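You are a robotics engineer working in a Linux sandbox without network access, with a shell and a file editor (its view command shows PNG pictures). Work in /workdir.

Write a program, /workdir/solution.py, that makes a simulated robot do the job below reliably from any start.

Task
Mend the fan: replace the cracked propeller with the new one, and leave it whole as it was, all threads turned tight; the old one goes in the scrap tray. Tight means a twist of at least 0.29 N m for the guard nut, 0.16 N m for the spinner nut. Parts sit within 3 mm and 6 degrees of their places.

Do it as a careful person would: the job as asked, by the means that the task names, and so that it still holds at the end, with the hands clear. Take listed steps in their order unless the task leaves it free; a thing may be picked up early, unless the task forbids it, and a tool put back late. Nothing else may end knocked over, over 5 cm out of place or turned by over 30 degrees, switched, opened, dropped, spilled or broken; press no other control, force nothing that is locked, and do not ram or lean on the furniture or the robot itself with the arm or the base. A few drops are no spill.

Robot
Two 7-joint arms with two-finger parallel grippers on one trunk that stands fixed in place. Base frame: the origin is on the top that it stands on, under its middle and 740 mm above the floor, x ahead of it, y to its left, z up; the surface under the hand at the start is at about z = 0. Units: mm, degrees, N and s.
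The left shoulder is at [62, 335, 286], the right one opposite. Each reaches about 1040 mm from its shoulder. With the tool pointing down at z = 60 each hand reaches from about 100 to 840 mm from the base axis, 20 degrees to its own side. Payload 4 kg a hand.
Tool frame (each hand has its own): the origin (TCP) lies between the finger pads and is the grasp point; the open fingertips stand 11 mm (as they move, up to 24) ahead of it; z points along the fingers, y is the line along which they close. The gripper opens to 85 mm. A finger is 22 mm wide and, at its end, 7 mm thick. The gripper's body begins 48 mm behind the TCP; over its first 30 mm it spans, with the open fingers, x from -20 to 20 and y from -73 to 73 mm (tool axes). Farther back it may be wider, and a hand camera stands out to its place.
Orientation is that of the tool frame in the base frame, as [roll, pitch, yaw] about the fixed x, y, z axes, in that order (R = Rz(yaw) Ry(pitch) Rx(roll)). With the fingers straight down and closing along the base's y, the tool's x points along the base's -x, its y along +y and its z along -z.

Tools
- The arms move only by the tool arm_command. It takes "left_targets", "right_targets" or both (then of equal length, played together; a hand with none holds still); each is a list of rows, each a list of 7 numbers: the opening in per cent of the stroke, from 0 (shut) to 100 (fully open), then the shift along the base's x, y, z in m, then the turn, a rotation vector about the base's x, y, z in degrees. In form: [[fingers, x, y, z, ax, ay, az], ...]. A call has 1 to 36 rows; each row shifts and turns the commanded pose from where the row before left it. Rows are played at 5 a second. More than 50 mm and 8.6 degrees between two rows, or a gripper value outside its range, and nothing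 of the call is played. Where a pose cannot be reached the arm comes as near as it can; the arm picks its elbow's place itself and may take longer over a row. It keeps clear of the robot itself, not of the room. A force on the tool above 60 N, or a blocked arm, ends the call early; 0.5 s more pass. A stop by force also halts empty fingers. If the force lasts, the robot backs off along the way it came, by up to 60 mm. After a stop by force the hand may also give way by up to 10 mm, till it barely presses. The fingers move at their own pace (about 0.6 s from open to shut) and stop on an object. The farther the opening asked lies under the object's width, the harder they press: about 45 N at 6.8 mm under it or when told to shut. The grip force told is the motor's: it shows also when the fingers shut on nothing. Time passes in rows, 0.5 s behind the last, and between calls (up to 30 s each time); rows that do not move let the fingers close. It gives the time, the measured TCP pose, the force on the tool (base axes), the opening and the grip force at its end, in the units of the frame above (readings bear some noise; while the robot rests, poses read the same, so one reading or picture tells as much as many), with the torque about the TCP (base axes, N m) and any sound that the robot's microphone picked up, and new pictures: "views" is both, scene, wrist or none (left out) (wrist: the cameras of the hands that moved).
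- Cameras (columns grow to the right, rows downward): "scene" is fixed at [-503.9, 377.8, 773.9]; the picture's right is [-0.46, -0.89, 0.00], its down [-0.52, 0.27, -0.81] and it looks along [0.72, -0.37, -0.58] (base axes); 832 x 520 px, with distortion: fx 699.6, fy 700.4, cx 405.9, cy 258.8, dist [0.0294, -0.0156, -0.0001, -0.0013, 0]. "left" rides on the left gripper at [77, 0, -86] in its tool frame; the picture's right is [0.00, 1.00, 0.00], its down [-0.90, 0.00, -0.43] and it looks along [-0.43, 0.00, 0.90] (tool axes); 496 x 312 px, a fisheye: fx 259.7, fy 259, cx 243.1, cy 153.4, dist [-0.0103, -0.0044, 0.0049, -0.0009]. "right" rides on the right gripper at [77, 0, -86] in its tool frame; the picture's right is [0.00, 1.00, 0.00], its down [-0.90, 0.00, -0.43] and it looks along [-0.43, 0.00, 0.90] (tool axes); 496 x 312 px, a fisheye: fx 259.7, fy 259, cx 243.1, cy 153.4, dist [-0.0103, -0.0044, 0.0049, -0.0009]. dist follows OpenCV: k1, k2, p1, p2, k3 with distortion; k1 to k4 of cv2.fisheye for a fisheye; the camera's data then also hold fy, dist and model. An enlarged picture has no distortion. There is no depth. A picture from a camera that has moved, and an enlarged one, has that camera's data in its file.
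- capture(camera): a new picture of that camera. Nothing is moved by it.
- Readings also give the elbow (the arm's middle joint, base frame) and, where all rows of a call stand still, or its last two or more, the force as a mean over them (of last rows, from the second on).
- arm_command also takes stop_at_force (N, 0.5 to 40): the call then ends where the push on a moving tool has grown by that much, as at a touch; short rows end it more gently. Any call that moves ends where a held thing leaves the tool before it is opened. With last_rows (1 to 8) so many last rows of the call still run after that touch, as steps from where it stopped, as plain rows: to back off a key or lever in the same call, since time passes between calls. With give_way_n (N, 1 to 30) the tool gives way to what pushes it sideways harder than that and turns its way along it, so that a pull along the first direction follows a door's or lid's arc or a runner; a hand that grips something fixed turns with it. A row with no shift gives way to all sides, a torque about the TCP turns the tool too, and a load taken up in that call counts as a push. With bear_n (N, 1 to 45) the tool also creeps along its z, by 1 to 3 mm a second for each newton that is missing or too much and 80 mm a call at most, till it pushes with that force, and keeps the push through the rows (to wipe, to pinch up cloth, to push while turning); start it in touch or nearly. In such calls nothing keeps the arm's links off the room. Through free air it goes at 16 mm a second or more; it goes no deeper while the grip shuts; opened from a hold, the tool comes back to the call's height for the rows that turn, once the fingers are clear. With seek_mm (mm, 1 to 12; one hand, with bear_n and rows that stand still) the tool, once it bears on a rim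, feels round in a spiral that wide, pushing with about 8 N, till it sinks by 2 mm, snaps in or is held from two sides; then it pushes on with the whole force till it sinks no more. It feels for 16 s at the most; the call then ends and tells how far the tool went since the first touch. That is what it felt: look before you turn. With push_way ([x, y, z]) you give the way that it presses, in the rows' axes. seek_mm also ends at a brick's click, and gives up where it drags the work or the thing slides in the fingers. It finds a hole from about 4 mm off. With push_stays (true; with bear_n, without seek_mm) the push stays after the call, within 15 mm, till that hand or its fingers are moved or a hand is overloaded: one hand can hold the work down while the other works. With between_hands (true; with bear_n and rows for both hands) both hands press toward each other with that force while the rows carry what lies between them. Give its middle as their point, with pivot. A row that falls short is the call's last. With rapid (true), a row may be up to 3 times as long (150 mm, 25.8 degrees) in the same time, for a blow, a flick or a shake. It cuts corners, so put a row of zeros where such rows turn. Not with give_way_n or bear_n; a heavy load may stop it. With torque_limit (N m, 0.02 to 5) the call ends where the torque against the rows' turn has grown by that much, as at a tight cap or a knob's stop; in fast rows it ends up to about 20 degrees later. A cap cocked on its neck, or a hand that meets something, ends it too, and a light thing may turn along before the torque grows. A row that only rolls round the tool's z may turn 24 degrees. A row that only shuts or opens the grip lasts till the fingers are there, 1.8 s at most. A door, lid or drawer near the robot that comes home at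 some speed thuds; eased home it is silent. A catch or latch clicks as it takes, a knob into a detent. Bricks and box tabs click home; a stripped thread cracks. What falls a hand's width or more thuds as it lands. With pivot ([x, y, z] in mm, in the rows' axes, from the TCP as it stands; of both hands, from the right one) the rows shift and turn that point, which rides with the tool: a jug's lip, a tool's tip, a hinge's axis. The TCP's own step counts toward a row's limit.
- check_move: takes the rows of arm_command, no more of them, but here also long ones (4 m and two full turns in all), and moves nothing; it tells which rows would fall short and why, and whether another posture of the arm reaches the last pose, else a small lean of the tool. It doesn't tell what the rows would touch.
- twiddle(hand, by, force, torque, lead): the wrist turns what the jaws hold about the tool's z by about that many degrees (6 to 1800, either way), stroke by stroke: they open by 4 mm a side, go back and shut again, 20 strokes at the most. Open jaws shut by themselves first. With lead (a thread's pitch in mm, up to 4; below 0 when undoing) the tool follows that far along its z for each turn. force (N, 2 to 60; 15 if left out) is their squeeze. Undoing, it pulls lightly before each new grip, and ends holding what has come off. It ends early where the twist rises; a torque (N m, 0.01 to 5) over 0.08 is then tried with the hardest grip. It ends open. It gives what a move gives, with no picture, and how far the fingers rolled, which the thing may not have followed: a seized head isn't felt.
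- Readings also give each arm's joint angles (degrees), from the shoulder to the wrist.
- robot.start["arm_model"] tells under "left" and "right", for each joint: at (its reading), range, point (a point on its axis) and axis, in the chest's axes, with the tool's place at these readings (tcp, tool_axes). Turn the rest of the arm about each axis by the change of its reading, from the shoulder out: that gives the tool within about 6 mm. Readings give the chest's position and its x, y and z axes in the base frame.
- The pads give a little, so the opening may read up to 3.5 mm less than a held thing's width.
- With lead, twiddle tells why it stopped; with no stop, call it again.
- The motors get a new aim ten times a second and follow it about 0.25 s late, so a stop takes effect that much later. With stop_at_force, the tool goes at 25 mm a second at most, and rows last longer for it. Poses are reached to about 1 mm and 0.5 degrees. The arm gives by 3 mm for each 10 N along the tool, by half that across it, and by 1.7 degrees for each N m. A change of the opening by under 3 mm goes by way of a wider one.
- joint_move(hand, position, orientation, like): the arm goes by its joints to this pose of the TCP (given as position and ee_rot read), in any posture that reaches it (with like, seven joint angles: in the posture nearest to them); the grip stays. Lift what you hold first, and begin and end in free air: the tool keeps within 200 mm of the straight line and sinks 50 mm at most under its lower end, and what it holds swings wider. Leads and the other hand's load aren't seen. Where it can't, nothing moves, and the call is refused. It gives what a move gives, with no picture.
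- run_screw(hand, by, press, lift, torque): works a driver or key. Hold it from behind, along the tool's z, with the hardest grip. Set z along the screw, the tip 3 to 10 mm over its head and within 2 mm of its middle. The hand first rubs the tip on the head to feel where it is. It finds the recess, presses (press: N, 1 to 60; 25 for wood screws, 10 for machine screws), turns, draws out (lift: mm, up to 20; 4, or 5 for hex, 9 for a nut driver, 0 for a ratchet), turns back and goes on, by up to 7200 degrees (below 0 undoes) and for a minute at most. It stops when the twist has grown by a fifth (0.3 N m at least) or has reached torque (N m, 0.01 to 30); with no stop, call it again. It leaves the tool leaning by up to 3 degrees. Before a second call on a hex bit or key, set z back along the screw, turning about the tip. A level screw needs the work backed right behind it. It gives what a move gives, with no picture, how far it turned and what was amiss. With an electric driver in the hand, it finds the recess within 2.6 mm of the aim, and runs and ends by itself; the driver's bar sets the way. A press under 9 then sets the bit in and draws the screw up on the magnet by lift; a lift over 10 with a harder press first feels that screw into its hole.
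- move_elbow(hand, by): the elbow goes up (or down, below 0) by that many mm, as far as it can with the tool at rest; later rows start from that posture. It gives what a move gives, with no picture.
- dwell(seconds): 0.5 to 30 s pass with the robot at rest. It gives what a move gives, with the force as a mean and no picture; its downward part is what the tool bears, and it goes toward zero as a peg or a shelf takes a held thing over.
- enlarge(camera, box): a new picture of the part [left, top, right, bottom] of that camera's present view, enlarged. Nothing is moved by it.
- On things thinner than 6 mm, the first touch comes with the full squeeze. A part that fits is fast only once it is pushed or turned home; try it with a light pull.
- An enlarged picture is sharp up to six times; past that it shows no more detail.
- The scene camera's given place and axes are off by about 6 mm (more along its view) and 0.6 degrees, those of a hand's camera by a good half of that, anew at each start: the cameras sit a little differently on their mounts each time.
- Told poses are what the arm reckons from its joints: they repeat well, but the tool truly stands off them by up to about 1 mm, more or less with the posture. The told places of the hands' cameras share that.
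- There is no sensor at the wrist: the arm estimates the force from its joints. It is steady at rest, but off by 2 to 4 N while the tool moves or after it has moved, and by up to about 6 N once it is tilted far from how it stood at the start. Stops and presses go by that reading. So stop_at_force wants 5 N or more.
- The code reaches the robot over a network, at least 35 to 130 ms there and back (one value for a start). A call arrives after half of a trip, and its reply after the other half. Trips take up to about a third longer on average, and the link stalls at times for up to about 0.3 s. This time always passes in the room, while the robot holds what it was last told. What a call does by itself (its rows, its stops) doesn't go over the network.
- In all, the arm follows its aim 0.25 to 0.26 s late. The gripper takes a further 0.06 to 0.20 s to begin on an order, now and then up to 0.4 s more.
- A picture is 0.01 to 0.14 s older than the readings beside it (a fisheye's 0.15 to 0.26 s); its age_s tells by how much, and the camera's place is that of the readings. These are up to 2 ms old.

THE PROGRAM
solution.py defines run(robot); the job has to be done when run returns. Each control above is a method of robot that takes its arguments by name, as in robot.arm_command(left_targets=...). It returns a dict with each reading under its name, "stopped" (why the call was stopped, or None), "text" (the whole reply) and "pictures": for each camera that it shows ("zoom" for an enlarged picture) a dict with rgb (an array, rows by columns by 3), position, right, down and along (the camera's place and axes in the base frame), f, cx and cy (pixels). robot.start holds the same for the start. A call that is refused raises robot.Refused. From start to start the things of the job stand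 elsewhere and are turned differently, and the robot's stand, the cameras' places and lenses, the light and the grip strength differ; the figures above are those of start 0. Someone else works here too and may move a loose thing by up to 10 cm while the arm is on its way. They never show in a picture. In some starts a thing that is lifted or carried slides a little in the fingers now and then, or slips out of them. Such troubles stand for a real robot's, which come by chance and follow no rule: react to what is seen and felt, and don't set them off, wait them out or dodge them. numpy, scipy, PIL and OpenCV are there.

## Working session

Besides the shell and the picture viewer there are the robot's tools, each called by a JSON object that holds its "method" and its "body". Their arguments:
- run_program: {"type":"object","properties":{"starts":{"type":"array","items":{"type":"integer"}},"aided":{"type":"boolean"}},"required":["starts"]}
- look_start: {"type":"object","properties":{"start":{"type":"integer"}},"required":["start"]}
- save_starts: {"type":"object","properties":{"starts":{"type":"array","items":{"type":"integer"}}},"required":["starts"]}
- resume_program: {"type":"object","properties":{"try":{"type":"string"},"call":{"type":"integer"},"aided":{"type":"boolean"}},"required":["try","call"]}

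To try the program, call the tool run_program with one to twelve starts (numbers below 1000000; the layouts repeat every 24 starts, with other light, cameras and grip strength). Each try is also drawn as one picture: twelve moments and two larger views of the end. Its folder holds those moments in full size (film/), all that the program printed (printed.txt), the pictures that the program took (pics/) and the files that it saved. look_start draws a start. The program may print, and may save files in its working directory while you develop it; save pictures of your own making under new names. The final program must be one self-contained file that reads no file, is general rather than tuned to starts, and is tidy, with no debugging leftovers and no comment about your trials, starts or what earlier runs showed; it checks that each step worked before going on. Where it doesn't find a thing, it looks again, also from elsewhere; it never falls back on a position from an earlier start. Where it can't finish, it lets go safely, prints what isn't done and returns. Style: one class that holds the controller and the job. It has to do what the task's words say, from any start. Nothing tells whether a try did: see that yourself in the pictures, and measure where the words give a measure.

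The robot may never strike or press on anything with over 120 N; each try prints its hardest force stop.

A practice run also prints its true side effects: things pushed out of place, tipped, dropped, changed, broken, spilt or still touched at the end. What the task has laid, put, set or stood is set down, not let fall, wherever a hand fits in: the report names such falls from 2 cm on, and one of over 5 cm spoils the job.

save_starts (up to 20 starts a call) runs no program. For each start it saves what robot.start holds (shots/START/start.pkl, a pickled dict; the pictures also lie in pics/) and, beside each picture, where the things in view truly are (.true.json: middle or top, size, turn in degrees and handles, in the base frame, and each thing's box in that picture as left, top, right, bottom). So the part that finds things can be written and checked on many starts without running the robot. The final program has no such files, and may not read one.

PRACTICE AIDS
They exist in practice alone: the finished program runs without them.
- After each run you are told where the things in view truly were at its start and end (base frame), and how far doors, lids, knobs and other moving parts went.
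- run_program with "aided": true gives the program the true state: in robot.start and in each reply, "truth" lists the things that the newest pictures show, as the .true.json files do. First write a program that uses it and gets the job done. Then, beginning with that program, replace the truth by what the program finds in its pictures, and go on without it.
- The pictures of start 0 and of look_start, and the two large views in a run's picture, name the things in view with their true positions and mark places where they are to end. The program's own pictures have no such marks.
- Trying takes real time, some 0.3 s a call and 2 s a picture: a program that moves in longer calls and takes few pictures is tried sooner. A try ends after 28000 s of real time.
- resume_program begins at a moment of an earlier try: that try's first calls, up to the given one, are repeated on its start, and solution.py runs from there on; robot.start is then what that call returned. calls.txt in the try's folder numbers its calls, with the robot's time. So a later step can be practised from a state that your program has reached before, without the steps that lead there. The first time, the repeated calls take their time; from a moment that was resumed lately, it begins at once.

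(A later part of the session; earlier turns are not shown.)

```bash
cd /workdir; sed -n 1,420p p2_job.py
```

```text
HANDS = ('left', 'right')
OTHER = {'left': 'right', 'right': 'left'}
SIDE = {'left': 1, 'right': -1}
BASE = {hand: np.array([60.0, 330.0 * SIDE[hand]]) for hand in HANDS}
SHOULDER_Z, UPPER_ARM, FOREARM, WRIST, FINGERTIP = 286.0, 421.0, 314.0, 309.5, 23.3
UP = np.array([0.0, 0.0, 1.0])
BITE = np.array([0.0, 0.0, 20.0])  # the point between the fingertips, in the tool frame
CAMERA = np.array([77.0, 0.0, -86.0])
TALL = 275.0  # nothing that stands on the table is higher
# Balls round the fingers, hand, camera and wrist: x, y, z in the tool frame, and radius.
HAND_BALLS = np.array([(x, side * y, z, radius) for side in (1, -1) for x, y, z, radius in (
    (0, 20, 9, 12), (0, 24, -15, 13), (0, 45, -50, 22), (0, 48, -88, 24), (80, 25, -95, 28), (-22, 15, -105, 28),
    (0, 0, -125, 50), (0, 0, -210, 56), (0, 0, -300, 56))], float)
# Obstacles are upright drums: x, y, radius, bottom and top. These are the robot's own mast and posts.
POSTS = [(0, 0, 25, 0, 2000), (0, 0, 70, 0, 100), *((*xy, 60, 0, 480) for xy in BASE.values())]
TABLE = grid((0, 0), 1000, 5.0)
WORK_AREA = 720.0  # what looks like bare table farther than this from the fan is not trusted

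# width: between the pads; gap: the opening on the way; bite: where the fingertips hold it, over its
# foot; seat: the foot's height in the fan; entry: how far over the seat it begins to go on; play: how
# far over the seat it may seem to end; mark: height of the bore or edge that is looked for; top: its
# whole height; radius: the room that it needs.
Part = namedtuple('Part', 'width gap bite seat entry play mark top radius')
PARTS = {'dome': Part(41.2, 62, 54.7, 103.7, 20, 2.5, 63.8, 64, 112),
         'nut': Part(29.2, 46, 7.5, 125, 11, 8.5, 12, 19, 16),
         'washer': Part(21.8, 36, 4.3, 120, 16, 7, 5, 5, 12),
         'propeller': Part(30.5, 48, 21.5, 94, 42, 8, 26, 26, 80),
         'guard nut': Part(48, 64, 4.5, 73, 0, 0, 12, 12, 24),
         'pin': Part(15.4, 28, 20, 97, 14, 0, 26, 28, 12)}
PINS = ['pin 1', 'pin 2', 'pin 3', 'pin 4']
WHOLE_FAN = ['new propeller', 'washer', 'spinner nut', 'dome', *PINS]
COLOURS = {'old propeller': 'ochre', 'new propeller': 'lemon'}
KNOB_FACET = 30  # the angle from one flat of the dome's knob to the next
BLADE_MIDDLE = 55.0  # from the hub
DRAG = 50.0  # how far a propeller is drawn at a time
SHANK_WIDTH = 5.6
SLIDE = 8.0  # how far a part may have crept down between the pads
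LYING_PIN = np.array([2.0, 0.0, 23.8])  # the table under its tip, in the frame of the tool that takes its shank
MEETING = np.array([380.0, 0.0, 390.0])  # where one hand passes a part to the other
TRAY_FLOOR = 4.0
THREADS = {'guard nut': (1.5, 0.37), 'spinner nut': (1.0, 0.23)}  # pitch and the torque to reach
TILTS = (0, -20, -35, 45)  # of the tool, for getting at a stray part
CRAMPED = -50  # with less merit than this, a stance is likely to touch something
TRIES, MOST_STEPS = 10, 120


def kind(name):
    return name if name in PARTS else next(word for word in name.split() if word in PARTS)


def part(name):
    return PARTS[kind(name)]


def yaw_of(rotation):
    return heading(rotation.apply((0, 1, 0))) + 90


def leans_low(position, rotation):
    return rotation.apply(UP)[2] > -0.9 and position[2] < 290


def upright_over(position, rotation):
    return at(position, max(position[2], 200)), down(yaw_of(rotation))


def reaches(hand, position, rotation):
    """Whether an arm with its elbow up can hold the tool there, with the wrist bent down but not too far."""
    wrist = position - rotation.apply((0, 0, WRIST)) - at(BASE[hand], SHOULDER_Z)
    span = norm(wrist)
    if not 249 < span < 724:
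        return False
    slope = np.arcsin(wrist[2] / span) - np.arccos((FOREARM ** 2 + span ** 2 - UPPER_ARM ** 2) / (2 * FOREARM * span))
    fingers = rotation.apply(UP)
    along, under = (at(np.cos(angle) * unit(heading(wrist)), np.sin(angle)) @ fingers
                    for angle in (slope, slope - np.pi / 2))
    return along > unit(114)[0] and under > 0


class FanMender:
    """Takes the fan apart, swaps the propeller and builds the fan up again.

    Each step is chosen from what is known of the parts. One that does not come off raises
    RuntimeError, after which the next step is chosen afresh.
    """

    def __init__(self, robot):
        self.robot = robot
        self.readings = dict(robot.start)
        pictures = robot.start['pictures']
        self.gains = {camera: white_balance(pic['rgb']) for camera, pic in pictures.items()}
        self.first = {hand: (pictures[hand], *self.pose(hand)) for hand in HANDS}
        self.fault = {camera: np.zeros(6) for camera in pictures}
        self.aim = {hand: self.pose(hand) for hand in HANDS}
        self.gap = dict.fromkeys(HANDS, 85.0)
        self.load = dict.fromkeys(HANDS)
        self.resting = dict.fromkeys(HANDS, False)
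        self.heard = self.stop = ''  # the sounds of late, and why the last call ended early
        self.views = []
        self.fan = self.main = self.bare = self.room = self.bounds = None
        self.axis, self.lugs = {}, {}  # the fan's axis and its pins' bearing, as each arm reckons them
        self.seats = {}  # where a hand felt a part as it took it out of the fan
        self.bias = {}  # how far off a hand's camera saw a part that the hand had just set down
        self.built = ['old propeller', *WHOLE_FAN[1:]]  # what is on the fan, from the bottom up
        self.where = {}  # last known places of the other things
        self.turn = {}  # and their bearings
        self.astray = set()  # parts that are not known to stand upright in the open
        self.buried = set()  # those of them that may lie in the guard, under the propeller
        self.last_found = {}  # where a search for a part ended
        self.tight = set()
        self.scrapped = self.inspected = False
        self.doing, self.setbacks = '', Counter()  # the step in hand, and how often each one has failed

    # Readings and pictures

    def call(self, control, **arguments):
        reply = getattr(self.robot, control)(**arguments)
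        self.readings.update({key: value for key, value in reply.items() if key.startswith(HANDS)})
        self.heard += ' '.join(line for line in reply['text'].splitlines() if line.startswith('heard'))
        self.stop = reply['stopped'] or ''
        return reply

    def pose(self, hand):
        return (np.array(self.readings[hand + '_position'], float),
                Rot.from_euler('xyz', self.readings[hand + '_ee_rot'], degrees=True))

    def width(self, hand):
        return self.readings[hand + '_gripper_width']

    def look(self, camera, point=None, half=None):
        """A picture; with a point, a hand camera's enlarged one of so many mm round that point."""
        if point is None:
            pic = self.call('capture', camera=camera)['pictures'][camera]
        else:
            lens, position, rotation = self.first[camera]
            now, turned = self.pose(camera)
            seen_first = position + (rotation * turned.inv()).apply(point - now)
            size = np.array(lens['rgb'].shape[1::-1])
            span = np.clip(lens['f'] * half / norm(seen_first - lens['position']), 42, size[1] / 2 - 1)
            middle = np.clip(project(corrected(lens, self.fault[camera]), seen_first), span, size - span)
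            box = [int(edge) for edge in (*(middle - span), *(middle + span))]
            pic = self.call('enlarge', camera=camera, box=box)['pictures']['zoom']
        return corrected({**pic, 'gains': self.gains[camera]}, self.fault[camera])

    # Motion

    def follow(self, hand, poses, **options):
        """Plays the tool through the poses; False if a touch ended the move."""
        trail = [self.aim[hand], *poses]
        rows = [[self.gap[hand] / 0.85, *((ahead - position) / 1000).tolist(),
                 *(turned * rotation.inv()).as_rotvec(degrees=True).tolist()]
                for (position, rotation), (ahead, turned) in zip(trail, poses)]
        self.resting[hand] = False
        for first in range(0, len(rows), 36):
            text = self.call('arm_command', **{hand + '_targets': rows[first:first + 36]}, **options)['text']
            self.aim[hand] = poses[:first + 36][-1]
            short, off = 'out of reach' in text, norm(self.pose(hand)[0] - self.aim[hand][0])
            if short or off > 20 or self.stop or 'bear_n' in options:
                self.aim[hand] = self.pose(hand)
            self.check_load(hand)
            if (short and off > 8) or (self.stop and not options):
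                if 'would meet' in text and not options:
                    self.sidestep(hand)
                elif ('blocked' in self.stop or 'leant' in text) and not options:
                    self.back_off(hand, trail)
                raise RuntimeError(f'the {hand} arm did not get through')
            if self.stop:
                return False
        return True

    def move(self, hand, position, rotation=None, step=40, **options):
        """Goes straight to a pose."""
        start, facing = self.aim[hand]
        turn = np.zeros(3) if rotation is None else (facing.inv() * rotation).as_rotvec(degrees=True)
        count = int(max(norm(position - start) / step, norm(turn) / 8)) + 1
        shares = [*np.arange(1, count + 1) / count, 1]
        return self.follow(hand, [(start + share * (position - start),
                                   facing * Rot.from_rotvec(share * turn, degrees=True))
                                  for share in shares], **options)

    def sidestep(self, hand):
        """Edges away from the robot's mast or other arm, which has held the hand up."""
        position = self.aim[hand][0]
        post = min(np.zeros(2), BASE[OTHER[hand]], key=lambda xy: norm(xy - position[:2]))
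        self.move(hand, position + at(20 * unit(heading(position[:2] - post)), 0), stop_at_force=8)

    def back_off(self, hand, trail):
        """Goes some way back along the poses by which the arm has come up against something."""
        here = np.argmin([norm(position - self.aim[hand][0]) for position, _ in trail])
        self.move(hand, *trail[max(here - 3, 0)], step=10, stop_at_force=20)

    def settle(self, hand, position, rotation):
        """Goes to a pose and steers out most of what the measured pose then lacks of it."""
        if norm(position - self.aim[hand][0]) > 2:
            self.move(hand, position, rotation, step=20)
        for slack in (0.7, 1.0):
            now, facing = self.pose(hand)
            shift, turn = position - now, (rotation * facing.inv()).as_rotvec(degrees=True)
            if norm(shift) > slack or norm(turn) > slack:
                self.move(hand, self.aim[hand][0] + 0.7 * shift,
                          Rot.from_rotvec(0.7 * turn, degrees=True) * self.aim[hand][1])

    def grip(self, hand, gap):
        self.gap[hand] = gap
        self.follow(hand, [self.aim[hand]] * 2)

    def route(self, hand, position, rotation, step=46):
        """Poses that lead round the robot's posts to a pose, turning the wrist the way it has room for."""
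        start, facing = self.aim[hand]
        ends = [(heading(p[:2] - BASE[hand]), norm(p[:2] - BASE[hand]), p[2]) for p in (start, position)]
        change = np.subtract(ends[1], ends[0])
        twist = -SIDE[hand] * self.readings[hand + '_joint angles'][6]
        spin = change[0] + wrap(yaw_of(rotation) - ends[1][0]) - twist
        spin += wrap(yaw_of(rotation) - yaw_of(facing) - spin)
        rest = ((Rot.from_euler('z', spin, degrees=True) * facing).inv() * rotation).as_rotvec(degrees=True)

        def place(share):
            bearing, radius, z = ends[0] + share * change
            chord = unit(min(abs(change[0]), 120) / 2)[0] / unit(min(abs(change[0]), 120) * (share - 0.5))[0]
            xy = BASE[hand] + max(chord * radius, min(radius, 280)) * unit(bearing)
            for post, berth in ((np.array([-60, 0]), 270), (BASE[OTHER[hand]], 210)):
                berth = min((1 - share) * norm(start[:2] - post) + share * norm(position[:2] - post), berth)
                xy = post + (xy - post) * max(berth / norm(xy - post), 1)
            return at(xy, z)

        shares = np.linspace(0, 1, 61)
        path = np.array([place(share) for share in shares])
        effort = np.maximum(np.linalg.norm(np.diff(path, axis=0), axis=1) / step, (abs(spin) + norm(rest) + 1) / 480)
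        effort = np.append(0, np.cumsum(effort))
        stops = np.interp(np.linspace(0, effort[-1], int(effort[-1]) + 2), effort, shares)
        return [(np.array([np.interp(share, shares, axis) for axis in path.T]),
                 Rot.from_euler('z', share * spin, degrees=True) * facing * Rot.from_rotvec(share * rest, degrees=True))
                for share in [*stops[1:], 1]]

    def swing(self, hand, position, rotation):
        self.follow(hand, self.route(hand, position, rotation))

    def cruise(self, hand):
        """The height at which a hand and its load pass over everything."""
        load = self.load[hand]
        return TALL + 15 + max(FINGERTIP + 10, load.foot[2] + load.sag if load else 0)

    def straighten(self, hand):
        """Brings a tool that leans far, low over the table, up and upright."""
        if leans_low(*self.aim[hand]):
            self.move(hand, *upright_over(*self.aim[hand]))

    def rise(self, hand):
        self.straighten(hand)
        position = self.aim[hand][0]
        if position[2] < self.cruise(hand) - 3:
            self.move(hand, at(position, self.cruise(hand)))

    def fly(self, hand, position, rotation):
        """Takes the tool over the things on the way to a pose in free air, no higher than it has to."""
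        if leans_low(position, rotation):
            self.fly(hand, *upright_over(position, rotation))
            self.move(hand, position, rotation)
            return
        self.rest(OTHER[hand])
        self.straighten(hand)
        poses = [self.aim[hand], *self.route(hand, at(position, self.aim[hand][0][2]), rotation, 30)]
        floor = maximum_filter([self.floor(hand, *pose) for pose in poses], 3, mode='nearest')
        floor = np.maximum(floor, min(poses[0][0][2], position[2]))
        floor[0], floor[-1] = max(floor[0], poses[0][0][2]), max(floor[-1], position[2])
        rows = np.arange(len(poses))
        heights = (floor - 35 * abs(rows - rows[:, None])).max(1)
        if heights[0] > poses[0][0][2] + 1:
            self.move(hand, at(poses[0][0], heights[0]))
        self.follow(hand, [(at(place, z), turned) for (place, turned), z in zip(poses[1:], heights[1:])])
        if heights[-1] > position[2] + 1:
            self.move(hand, position)

    def rest(self, hand):
        """Brings an arm up and to its own side, out of the other one's way."""
        if self.resting[hand]:
            return
        crowded = self.fan is not None and norm(self.fan - BASE[hand]) < 320
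        bearing = 30 * SIDE[hand] * crowded
        position, rotation = at(BASE[hand] + 280 * unit(bearing), 430), down(bearing)
        self.rise(hand)
        self.swing(hand, position, rotation)
        if abs(self.readings[hand + '_joint angles'][2]) > 35 and not self.load[hand]:
            with suppress(self.robot.Refused):  # then the elbow stays where it has drifted to
                self.call('joint_move', hand=hand, position=position.tolist(),
                          orientation=rotation.as_euler('xyz', degrees=True).tolist(),
                          like=[-bearing, -4.5, 0, 88.4, 0, 96, 0])
            self.aim[hand] = self.pose(hand)
        self.resting[hand] = True

    def advance(self, hand, way, distance, force=6):
        """Moves the tool gently along a way or till it touches; returns how far short it ended.

        The force reading is rough, so an early touch counts only when a second try gets no farther.
        """
        goal, short = self.pose(hand)[0] + distance * way, distance
        for _ in range(4):
            free = self.move(hand, self.aim[hand][0] + short * way, step=5, stop_at_force=force)
            before, short = short, (goal - self.pose(hand)[0]) @ way
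            if free or short < 4.5 or short > before - 0.7:
                break
        return short

    def lower(self, hand, z, force=6):
        return self.advance(hand, -UP, self.pose(hand)[0][2] - z, force)

    # Room for the hands

    def distance_from(self, taken):
        return cv2.distanceTransform((~taken).astype(np.uint8), cv2.DIST_L2, 5) * 5

    def near(self, xy, radius):
        return np.linalg.norm(TABLE - xy, axis=2) < radius

    def map_table(self):
        """Notes how far the table reaches, and how far each cell lies from what is neither bare nor a known thing."""
        self.bare &= self.near(self.fan, WORK_AREA)
        known = self.near(self.fan, 165) | self.near((0, 0), 140)
        for xy in (*BASE.values(), *self.where.values()):
            known |= self.near(xy, 150)
        self.room = self.distance_from(opened(~(self.bare | known), 3))
        self.bounds = TABLE[self.bare | known].min(0), TABLE[self.bare | known].max(0)

    def room_at(self, points):
        columns, rows = np.round((points[:, :2] - TABLE[0, 0]) / 5).astype(int).clip(0, len(TABLE) - 1).T
        return self.room[rows, columns]

    def drums(self):
        """The fan as it is built now and the things that stand about, as obstacles."""
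        top = [(84, 0, 144), (24, 0, 169)] if 'dome' in self.built else [(16, 0, 146)]
        drums = [(*self.fan, *drum) for drum in ((78, 0, 90), (111, 88, 126), *top)]
        held = [load.name for load in self.load.values() if load]
        for name, xy in self.where.items():
            if name == 'tray':
                drums += [(*xy + 94 * unit(side) + along * unit(side + 90), 4, 0, 31)
                          for side in self.turn[name] + np.arange(0, 360, 90) for along in np.linspace(-94, 94, 20)]
            elif name not in held:
                drums.append((*xy, part(name).radius, 0, part(name).top + 4))
        return np.array(drums)

    def floor(self, hand, position, rotation):
        """The lowest height at which the tool and its load may pass that place."""
        load = self.load[hand]
        offsets, radii = rotation.apply(HAND_BALLS[:, :3]), HAND_BALLS[:, 3]
        undersides, margin = offsets[:, 2] - radii, 45
        if load:
            offsets, radii = np.vstack([offsets, rotation.apply(load.foot)]), np.append(radii, part(load.name).radius)
            undersides, margin = np.append(undersides, offsets[-1, 2] - load.sag), 15
        points, drums = position + offsets, self.drums()
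        over = np.linalg.norm(points[:, None, :2] - drums[:, :2], axis=2) < drums[:, 2] + radii[:, None] + margin
        tops = np.maximum((over * drums[:, 4]).max(1), TALL * (self.room_at(points) < radii + 35))
        wrist = rotation.apply((0, 0, -WRIST))
        folded = SHOULDER_Z - wrist[2] + np.sqrt(max(260 ** 2 - norm((position + wrist)[:2] - BASE[hand]) ** 2, 0))
        return max((np.maximum(tops, 15) + margin - undersides).max(), folded * (folded > SHOULDER_Z - wrist[2]),
                   300 * (wrist[2] < 0.9 * WRIST))  # lower down, a leaning tool may flip the wrist over

    def clearance(self, position, rotation):
        """The least gap between the hand and anything but what lies between its fingertips."""
        balls, bite = position + rotation.apply(HAND_BALLS[:, :3]), position + rotation.apply(BITE)
        drums = np.array(POSTS + [drum for drum in self.drums()
                                  if norm(bite[:2] - drum[:2]) > drum[2] or not drum[3] - 12 < bite[2] < drum[4] + 5])
        beside = np.linalg.norm(balls[:, None, :2] - drums[:, :2], axis=2) - drums[:, 2]
        beyond = np.maximum(balls[:, 2:] - drums[:, 4], drums[:, 3] - balls[:, 2:])
        gaps = np.where((beside > 0) & (beyond > 0), np.hypot(beside, beyond), np.maximum(beside, beyond)).min(1)
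        gaps = np.minimum(gaps, np.maximum(self.room_at(balls), balls[:, 2] - TALL))
        gaps = np.minimum(gaps, np.where(HAND_BALLS[:, 2] < -40, balls[:, 2], np.inf))
        wrist = balls[HAND_BALLS[:, 1] == 0, :2]  # walls may rise beyond the table, so it keeps well inside
        inside = np.minimum(wrist - self.bounds[0], self.bounds[1] - wrist).min()
        return min((gaps - HAND_BALLS[:, 3]).min(), inside - 80)

    def stance(self, hand, point, offset=BITE, tilt=0, yaws=None, roll=0):
        """Merit and rotation of the best way to bring a point of the tool to a point of the room."""
        bearing = heading(point[:2] - BASE[hand])
        best = (-np.inf, None)
        for yaw in bearing + np.arange(-120, 121, 15) if yaws is None else yaws:
            rotation = down(yaw, tilt, roll)
            position = point - rotation.apply(offset)
            drawn_back = position - rotation.apply(110 * UP) + 40 * UP
            twist = abs(wrap(yaw - bearing))
            if twist < 150 and abs(bearing) < 135 and all(reaches(hand, p, rotation) for p in (position, drawn_back)):
                gap = min(self.clearance(position - rotation.apply(back * UP), rotation)
                          for back in np.arange(0, 2.4 * abs(tilt) + 1, 50))
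                best = max(best, (min(gap, 30, 3 * gap) - twist / 12, rotation), key=lambda option: option[0])
        return best

    def accessible(self, hand, point, tilt, roll):
        """Whether the fingertips have room at a point, and can come down on it from over all that is near."""
        merit, rotation = self.stance(hand, point, tilt=tilt, roll=roll)
        if merit <= 0:
            return False
        position = point - rotation.apply(BITE)
        if leans_low(position, rotation):
            position, rotation = upright_over(position, rotation)
        return reaches(hand, at(position, max(position[2], self.floor(hand, position, rotation))), rotation)

    def free_spot(self, hand, name, near, tilt=0, rough=False, roll=0):
        """Merit and place of the best patch of bare table for a part: handy, not far and with a margin.

        A part that is held roughly may tip or roll, and gets a wider margin. A pin should stand where
        the main hand can take it.
        """
        taken = ~self.bare | self.near(self.fan, 125)
        for other, xy in self.where.items():
            if other != name:
                taken |= self.near(xy, 150 if other == 'tray' else part(other).radius)
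        room = np.minimum(self.distance_from(taken) - part(name).radius, self.room - 65)
        handy = {user: self.near(BASE[user], 640) & ~self.near(BASE[user], 265) & ~self.near(BASE[OTHER[user]], 190)
                 for user in HANDS}
        far = np.linalg.norm(TABLE - near, axis=2)
        merit = np.minimum(room, 130) - far / 25 if rough else np.minimum(room, 45) - far / 7
        merit += 200 * handy[self.main] * (name in PINS and not rough)
        merit[~handy[hand] | (room <= 5) | (TABLE[..., 0] <= 110)] = -np.inf
        for _ in range(60):
            best = np.unravel_index(merit.argmax(), merit.shape)
            if merit[best] > -np.inf and self.accessible(hand, at(TABLE[best], part(name).bite), tilt, roll):
                return merit[best], TABLE[best]
            merit[self.near(TABLE[best], 40)] = -np.inf
        return -np.inf, None
```

```bash
cd /workdir; sed -n 421,820p p2_job.py
```

```text
    # Looking round

    def survey(self):
        """Finds the fan and the bare table."""
        for hand in HANDS:
            self.rest(hand)
        self.views = [self.look('scene')]
        self.bare = np.zeros(TABLE.shape[:2], bool)
        tries = self.setbacks[self.doing]
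        for hand in HANDS:
            for tilt in (16, -12):
                self.move(hand, self.aim[hand][0], down(-SIDE[hand] * 20 * tries, tilt))
                self.views.append(self.look(hand))
                self.bare |= bare_table(self.views[-1], TABLE)
        sightings = [sighting for view in self.views for sighting in find_fan(view)]
        if not sightings:
            raise RuntimeError('the fan is not in sight')
        votes = [[axis for pins, axis in sightings if norm(axis - first) < 35 for _ in range(1 + pins)]
                 for _, first in sightings]
        self.fan = np.median(max(votes, key=len), axis=0)
        self.main = max(HANDS, key=lambda hand: norm(self.fan - BASE[hand]))
        self.map_table()

    def gauge(self, hand):
        """Looks at the fan from three sides, which places it and trues the hand's camera."""
        bearing = heading(self.fan - BASE[hand]) + 7 * self.setbacks[self.doing]
        self.gap[hand] = 85
        self.fly(hand, at(self.fan, 330), down(bearing))
        pics = [self.look(hand)]
        axis = find_knob(pics[0], self.fan, 60)
        if axis is None:
            raise RuntimeError('the knob of the guard is not in sight')
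        self.views.append(pics[0])
        self.bare |= bare_table(pics[0], TABLE)
        self.move(hand, at(axis, 225))
        for side in (-1, 1):
            rotation = self.stance(hand, at(axis, 205), yaws=bearing + side * np.array([50, 65, 80]))[1]
            self.swing(hand, at(axis, 225), rotation)
            pics.append(self.look(hand))
        fit = calibrate(pics, axis)
        if fit is None:
            raise RuntimeError('the views of the fan do not agree')
        self.fault[hand], self.axis[hand], self.lugs[hand] = fit
        self.fan = self.axis[hand]

    def find_loose_things(self):
        for name in ('tray', 'new propeller'):
            found = [xy for view in self.views for xy in self.sightings(view, name, np.array((200, 0)), 750)]
            self.where[name] = (min(found, key=lambda xy: sum(norm(xy - other) for other in found))
                                if found else self.search(name, self.fan))
        self.map_table()

    def lookouts(self, first):
        """A place, and then the rest of the table: (hand, place, two poses from which it can look at that)."""
        places = [self.fan + 170 * unit(bearing) for bearing in range(-150, 151, 60)]
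        places += [BASE[hand] + radius * unit(bearing * SIDE[hand]) for hand in HANDS
                   for radius, bearing in ((220, 0), (430, 0), (440, -40), (240, 65), (420, 35), (200, -100))]
        offsets = [np.zeros(2), *(radius * unit(bearing) for radius in (55, 110, 170) for bearing in range(0, 360, 60))]
        for xy in [first, *sorted(places, key=lambda xy: norm(xy - first))]:
            posts = []
            for hand, offset in product(HANDS, offsets):
                outwards = xy + offset - BASE[hand]
                yaws = heading(outwards) + np.arange(-90, 91, 45)
                merit, rotation = self.stance(hand, at(xy + offset, 200), yaws=yaws)
                if merit > -8 and norm(outwards) > 180:
                    posts.append((min(merit, 10) - norm(offset) / 8 - abs(norm(outwards) - 400) / 20, hand,
                                  (at(xy + offset, 330), down(yaw_of(rotation), 6))))
            for (_, hand, pose), (_, same, second) in combinations(sorted(posts, key=lambda post: -post[0]), 2):
                if hand == same and norm(pose[0] - second[0] + pose[1].apply(CAMERA) - second[1].apply(CAMERA)) > 130:
                    yield hand, xy, (pose, second)
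                    break

    def look_out(self, hand, pose):
        """Takes an empty hand to a pose high over the table; False if it does not get there."""
        self.gap[hand] = 85
        try:
            if abs(self.readings[hand + '_joint angles'][2]) > 70:
                self.rest(hand)
            self.rise(hand)
            self.fly(hand, *pose)
        except RuntimeError:
            return False
        return True

    def sightings(self, pic, name, near, reach, level=0):
        """Places at which a picture shows a thing upright on a level, the nearest first; notes the tray's bearing."""
        z = level + (0 if name == 'tray' else part(name).mark)
        if name == 'tray':
            found = []
            for quality, xy, turn in find_tray(pic, near, reach):
                if quality > 0.88:
                    found.append(xy)
                    self.turn[name] = turn
        elif name in COLOURS and reach > 50:
            found = [xy for quality, xy, _ in find_propellers(pic, near, reach, COLOURS[name], level) if quality > 0.6]
        elif name in (*COLOURS, 'washer'):
            found = find_bores(pic, near, reach, z, 'pale' if name == 'washer' else 'warm')
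        elif name == 'dome':
            found = find_round(pic, near, reach, KNOB_RADIUS, z, 'orange')
        elif name == 'spinner nut':
            found = find_round(pic, near, reach, NUT_RADIUS, z, 'red')
        else:
            others = [xy for other, xy in self.where.items() if other != name and other in PINS]
            found = [xy for xy in find_round(pic, near, reach, PIN_RADIUS, z, 'orange')
                     if nearest(others, xy, 10) is None]
        return sorted((xy for xy in found if norm(xy - near) <= reach), key=lambda xy: norm(xy - near))

    def search(self, name, first):
        """Place of the tray or of a propeller that lies flat."""
        for hand, xy, poses in self.lookouts(first):
            if self.look_out(hand, poses[0]):
                for found in self.sightings(self.look(hand, at(xy, 0), 300), name, xy, 350):
                    return found
        raise RuntimeError(f'the {name} is not in sight')

    def find_closely(self, hand, name, xy, level=0, reach=25):
        """Axis of the upright part that stands under the hand, or None."""
        pic = self.look(hand, at(xy, level + part(name).mark), 45)
        return next(iter(self.sightings(pic, name, xy, reach, level)), None)

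    # Holding things

    def check_load(self, hand):
        load = self.load[hand]
        if load and self.width(hand) < 2:
            self.release(hand)
            self.astray.add(load.name)
            self.grip(hand, load.gap)
            raise RuntimeError(f'the {load.name} slipped from the fingers')

    def lose(self, name, xy):
        """Notes that a part is not on the fan as it should be."""
        self.built.remove(name)
        self.where[name] = xy
        self.astray.add(name)

    def close_on(self, hand, name, foot, width, tilt=0):
        """Shuts the fingers on a part whose foot is at that point, and notes how it is held.

        With no width to expect, the part is taken anyhow and may hang lower than its foot.
        """
        gap = self.gap[hand]
        with suppress(RuntimeError):  # a part that shifts between the pads ends the call; the width tells the rest
            self.grip(hand, 0)
        if not (width - 3 < self.width(hand) < width + 5 if width else self.width(hand) > 4):
            self.grip(hand, gap)
            raise RuntimeError(f'the fingers did not shut on the {name}')
        position, rotation = self.pose(hand)
        self.load[hand] = SimpleNamespace(
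            name=name, gap=gap, tilt=tilt, roll=0, sag=0 if width else 10 + part(name).radius / 2,
            turn=self.turn.get(name, 0) - yaw_of(rotation), foot=rotation.inv().apply(foot - position) * (1, 0, 1))

    def foot(self, hand):
        position, rotation = self.pose(hand)
        return position + rotation.apply(self.load[hand].foot)

    def release(self, hand):
        """Notes where the load is left."""
        load = self.load[hand]
        self.where[load.name] = self.foot(hand)[:2]
        self.turn[load.name] = yaw_of(self.pose(hand)[1]) + load.turn
        self.load[hand] = None

    def let_go(self, hand):
        """Opens the fingers and draws them back."""
        gap = self.load[hand].gap
        self.release(hand)
        self.grip(hand, gap)
        position, rotation = self.aim[hand]
        self.move(hand, position - rotation.apply((0, 0, 45)), step=15)

    def reach_for(self, hand, name, foot, rotation, tilt=0):
        """Comes down on an upright part from just above it and takes hold."""
        size = part(name)
        position = foot + (size.bite + abs(tilt) / 8) * UP - rotation.apply(BITE)
        self.settle(hand, position + (size.top - size.bite + 14) * UP, rotation)
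        if self.lower(hand, position[2]) > 2.5:
            raise RuntimeError(f'the fingers met something above the {name}')
        self.settle(hand, position, rotation)
        self.close_on(hand, name, foot, size.width, tilt)

    def lift(self, hand, by):
        self.move(hand, self.aim[hand][0] + by * UP, step=5)

    def choose(self, name, places, hands=HANDS, tilts=(0, -8, -15, -22)):
        """The hand and the tilt of the tool that serve best for an upright part at all the places."""
        options = []
        for hand in hands:
            for tilt in tilts:
                merits = [self.stance(hand, foot + part(name).bite * UP, tilt=tilt)[0] for foot in places]
                far = max(norm(foot[:2] - BASE[hand]) for foot in places)
                felt = (hand, name) in self.seats
                if min(merits) > CRAMPED:
                    options.append((min(merits) - 2 * abs(tilt) - far / 10 + 40 * felt, hand, tilt))
        if not options:
            raise RuntimeError(f'no hand can reach the {name}')
        return max(options)[1:]

    def square_up(self, hand, xy, rotation):
        """A rotation near the given one that brings the pads onto flats of the knob, where it cannot creep round."""
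        lugs = find_lugs(self.look(hand), xy, 4)
        if lugs is None:
            raise RuntimeError('the lugs of the dome do not show')
        self.turn['dome'] += wrap(lugs - self.turn['dome'], 90)
        return Rot.from_euler('z', wrap(lugs - yaw_of(rotation), KNOB_FACET), degrees=True) * rotation

    def pick_up(self, name, goal, hands=HANDS, tilts=(0, -8, -15, -22)):
        """Picks an upright part off the table for a goal; returns the hand that has it."""
        size, xy = part(name), self.where[name]
        self.astray.add(name)
        hand, tilt = self.choose(name, [at(xy, 0), goal], hands, tilts)
        rotation = self.stance(hand, at(xy, size.bite), tilt=tilt)[1]
        self.gap[hand] = size.gap
        self.fly(hand, at(xy, size.bite + 45) - rotation.apply(BITE), rotation)
        seen = self.find_closely(hand, name, xy)
        if seen is not None and norm(seen - xy) > 4:
            self.move(hand, self.aim[hand][0] + at(seen - xy, 0))
            xy = self.where[name] = seen
            seen = self.find_closely(hand, name, xy)
        if seen is None or norm(seen - xy) > 4:
            raise RuntimeError(f'the {name} does not stand where it did')
        foot = at(seen, 0) + rotation.apply(self.bias.get((hand, name), np.zeros(3)))
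        if name == 'dome':
            rotation = self.square_up(hand, seen, rotation)
        self.reach_for(hand, name, foot, rotation, tilt)
        self.astray.remove(name)
        self.lift(hand, 12)
        return hand

    def put_down(self, hand, spot=None, level=0):
        """Sets the load down at a place, or else on a free patch of the table."""
        load = self.load[hand]
        if spot is None:
            spot = self.free_spot(hand, load.name, self.foot(hand)[:2], load.tilt, load.sag > 0, load.roll)[1]
        rotation = None
        if spot is not None:
            rotation = self.stance(hand, at(spot, level), load.foot, load.tilt, roll=load.roll)[1]
        if rotation is None:
            load.tilt = 0
            raise RuntimeError(f'there is no place for the {load.name}')
        position = at(spot, level) - rotation.apply(load.foot)
        try:
            self.fly(hand, position + ((45 if level else 22) + load.sag) * UP, rotation)
            self.move(hand, self.aim[hand][0] + at(position - self.pose(hand)[0], 0))
            if self.lower(hand, position[2] - 8 - load.sag, 12 if load.sag else 6) > 20 + 2 * load.sag:
                raise RuntimeError(f'something is in the way of the {load.name}')
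        except RuntimeError:
            if self.load[hand]:
                self.bare &= ~self.near(spot, 40)
            raise
        self.let_go(hand)
        foot = self.where[load.name]
        seen = None if load.sag else self.find_closely(hand, load.name, foot, level)
        if seen is None:
            self.astray.add(load.name)
        elif norm(seen - foot) < 3:
            self.bias[hand, load.name] = rotation.inv().apply(at(foot - seen, 0))

    def abandon(self, hand):
        """Lets go of the load where it is, once it bears on whatever lies under it."""
        self.lower(hand, 15, 10)
        self.let_go(hand)

    def fit(self, hand, foot, rotation):
        """Lowers the load into its seat, feeling for the way in if it lands on a rim."""
        load = self.load[hand]
        size, snaps = part(load.name), load.name in PINS
        force, beyond = (18, 12) if snaps else (6, 3)
        position = foot - rotation.apply(load.foot)
        above = position + (size.entry + 8) * UP

        def pushed_home(play):
            short = self.lower(hand, position[2] - beyond, force) - beyond
            return 'snap' in self.heard if snaps else short < play

        self.fly(hand, above, rotation)
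        for _ in range(3):
            self.settle(hand, above, rotation)
            self.heard = ''
            if pushed_home(size.play):
                return
            self.follow(hand, [self.aim[hand]] * 2, bear_n=force + 4, seek_mm=6)
            if pushed_home(size.play + SLIDE * ('held from two sides' in self.stop)):
                return
        self.settle(hand, above, rotation)
        raise RuntimeError(f'the {load.name} does not go into its place')

    # Taking the fan apart

    def pin_place(self, name):
        reckoned = self.axis[self.main] + PIN_CIRCLE * unit(self.lugs[self.main] + 90 * PINS.index(name))
        return self.seats.get((self.main, name), reckoned)

    def pin_stance(self, name):
        """Place of a pin in the fan, and the tool's rotation and tilt there: the fingers shut along the rim."""
        hand, xy = self.main, self.pin_place(name)
        bearing = self.lugs[hand] + 90 * PINS.index(name)
        options = [(*self.stance(hand, at(xy, 117), BITE, tilt, (bearing, bearing + 180)), tilt)
                   for tilt in (0, -12, 12)]
        merit, rotation, tilt = max(options, key=lambda option: min(option[0], -8) - abs(option[2]) / 4)
        if rotation is None:
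            raise RuntimeError(f'the {hand} hand cannot reach the hole of {name}')
        return xy, rotation, tilt

    def take_hold(self, name, hand, tilt=0):
        """Grips a part that sits in the fan."""
        size = part(name)
        if name in PINS:
            xy, rotation, tilt = self.pin_stance(name)
        else:
            xy = self.axis[hand]
            rotation = self.stance(hand, at(xy, size.seat + size.bite), tilt=tilt)[1]
        self.gap[hand] = size.gap
        self.fly(hand, at(xy, max(size.seat + size.top, 130) + 25) - rotation.apply(BITE), rotation)
        if name in PINS:
            seen = self.find_closely(hand, name, xy, size.seat, 8)
            xy = xy if seen is None else seen
        try:
            self.reach_for(hand, name, at(xy, size.seat), rotation, tilt)
        except RuntimeError:
            if name in self.built and self.setbacks[self.doing] % 2:
                self.lose(name, xy)
            raise
        self.seats.setdefault((hand, name), self.foot(hand)[:2])

    def twiddle(self, hand, name, **arguments):
        """Turns the nut between the fingers."""
        self.load[hand] = None
        self.call('twiddle', hand=hand, force=30, **arguments)
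        self.aim[hand], self.gap[hand] = self.pose(hand), min(self.width(hand), 85)
        if name in self.built and self.width(hand) < part(name).width - 4:
            self.lose(name, self.fan)
            raise RuntimeError(f'the {name} is no longer between the fingers')

    def unscrew(self, hand, name):
        """Turns the nut till it comes off. The turning also tells where the axis truly is."""
        load, (position, rotation), felt = self.load[hand], self.pose(hand), []
        for turns in range(2, 20, 2):
            self.twiddle(hand, name, by=-720, lead=-THREADS[name][0])
            felt.append(self.pose(hand)[0][:2])
            self.axis[hand] = self.seats[hand, name] = np.mean(felt, axis=0)
            if 'come off' in self.stop:
                self.gap[hand], self.load[hand] = 0, load
                load.foot[0] = 0
                return
            self.swing(hand, at(self.axis[hand], position[2] + min(turns, 5) - 1), rotation)
        raise RuntimeError(f'the {name} does not come off')

    def take_off(self, name):
        """Takes the topmost part off the fan and sets it down; the cracked propeller goes in the tray."""
        hand, tilt, size = self.main, 0, part(name)
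        if name == 'old propeller':
            self.where['tray'] = self.search('tray', self.where['tray'])
            hand, tilt = self.choose(name, [at(self.fan, size.seat), at(self.where['tray'], TRAY_FLOOR)])
        elif size.radius > 50:
            hand = max(HANDS, key=lambda hand: self.free_spot(hand, name, self.fan)[0])
            hand, tilt = self.choose(name, [at(self.fan, size.seat)], [hand])
            self.turn[name] = self.lugs[hand]
        self.take_hold(name, hand, tilt)
        if name in THREADS:
            self.tight.discard(name)
            self.unscrew(hand, name)
        self.built = [other for other in self.built if other != name]
        self.astray.discard(name)
        self.lift(hand, size.entry + 8)
        if name == 'old propeller':
            self.put_down(hand, self.where['tray'], TRAY_FLOOR)
        else:
            self.put_down(hand)

    def scrap(self):
        """Makes sure that the cracked propeller lies in the tray; one that fell in is laid down afresh."""
        name = 'old propeller'
        self.where['tray'] = self.search('tray', self.where['tray'])
        self.where[name] = self.search(name, self.where[name])
        fell = self.last_found.pop(name, None) is not None and not self.setbacks[self.doing]
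        self.scrapped = norm(self.where[name] - self.where['tray']) < 30 and not fell
        if not self.scrapped:
            self.put_down(self.pick_up(name, at(self.where['tray'], TRAY_FLOOR)), self.where['tray'], TRAY_FLOOR)

    # Building it up

    def tighten(self, name):
        """Turns a nut on till its twist reaches the torque."""
        hand, (lead, torque) = self.main, THREADS[name]
        if not self.load[hand]:
            self.take_hold(name, hand)
        rotation = self.aim[hand][1]
        for _ in range(12):
            self.twiddle(hand, name, by=360, lead=lead, torque=torque)
            if 'torque asked' in self.stop:
                self.move(hand, at(self.axis[hand], 185), step=15)
                self.tight.add(name)
                return
            self.swing(hand, at(self.axis[hand], self.pose(hand)[0][2]), rotation)
        raise RuntimeError(f'the {name} does not come tight')

    def dome_stance(self, hand, foot):
        """The tool's rotation that brings the lugs of the held dome over the holes, each over its own if it can."""
```

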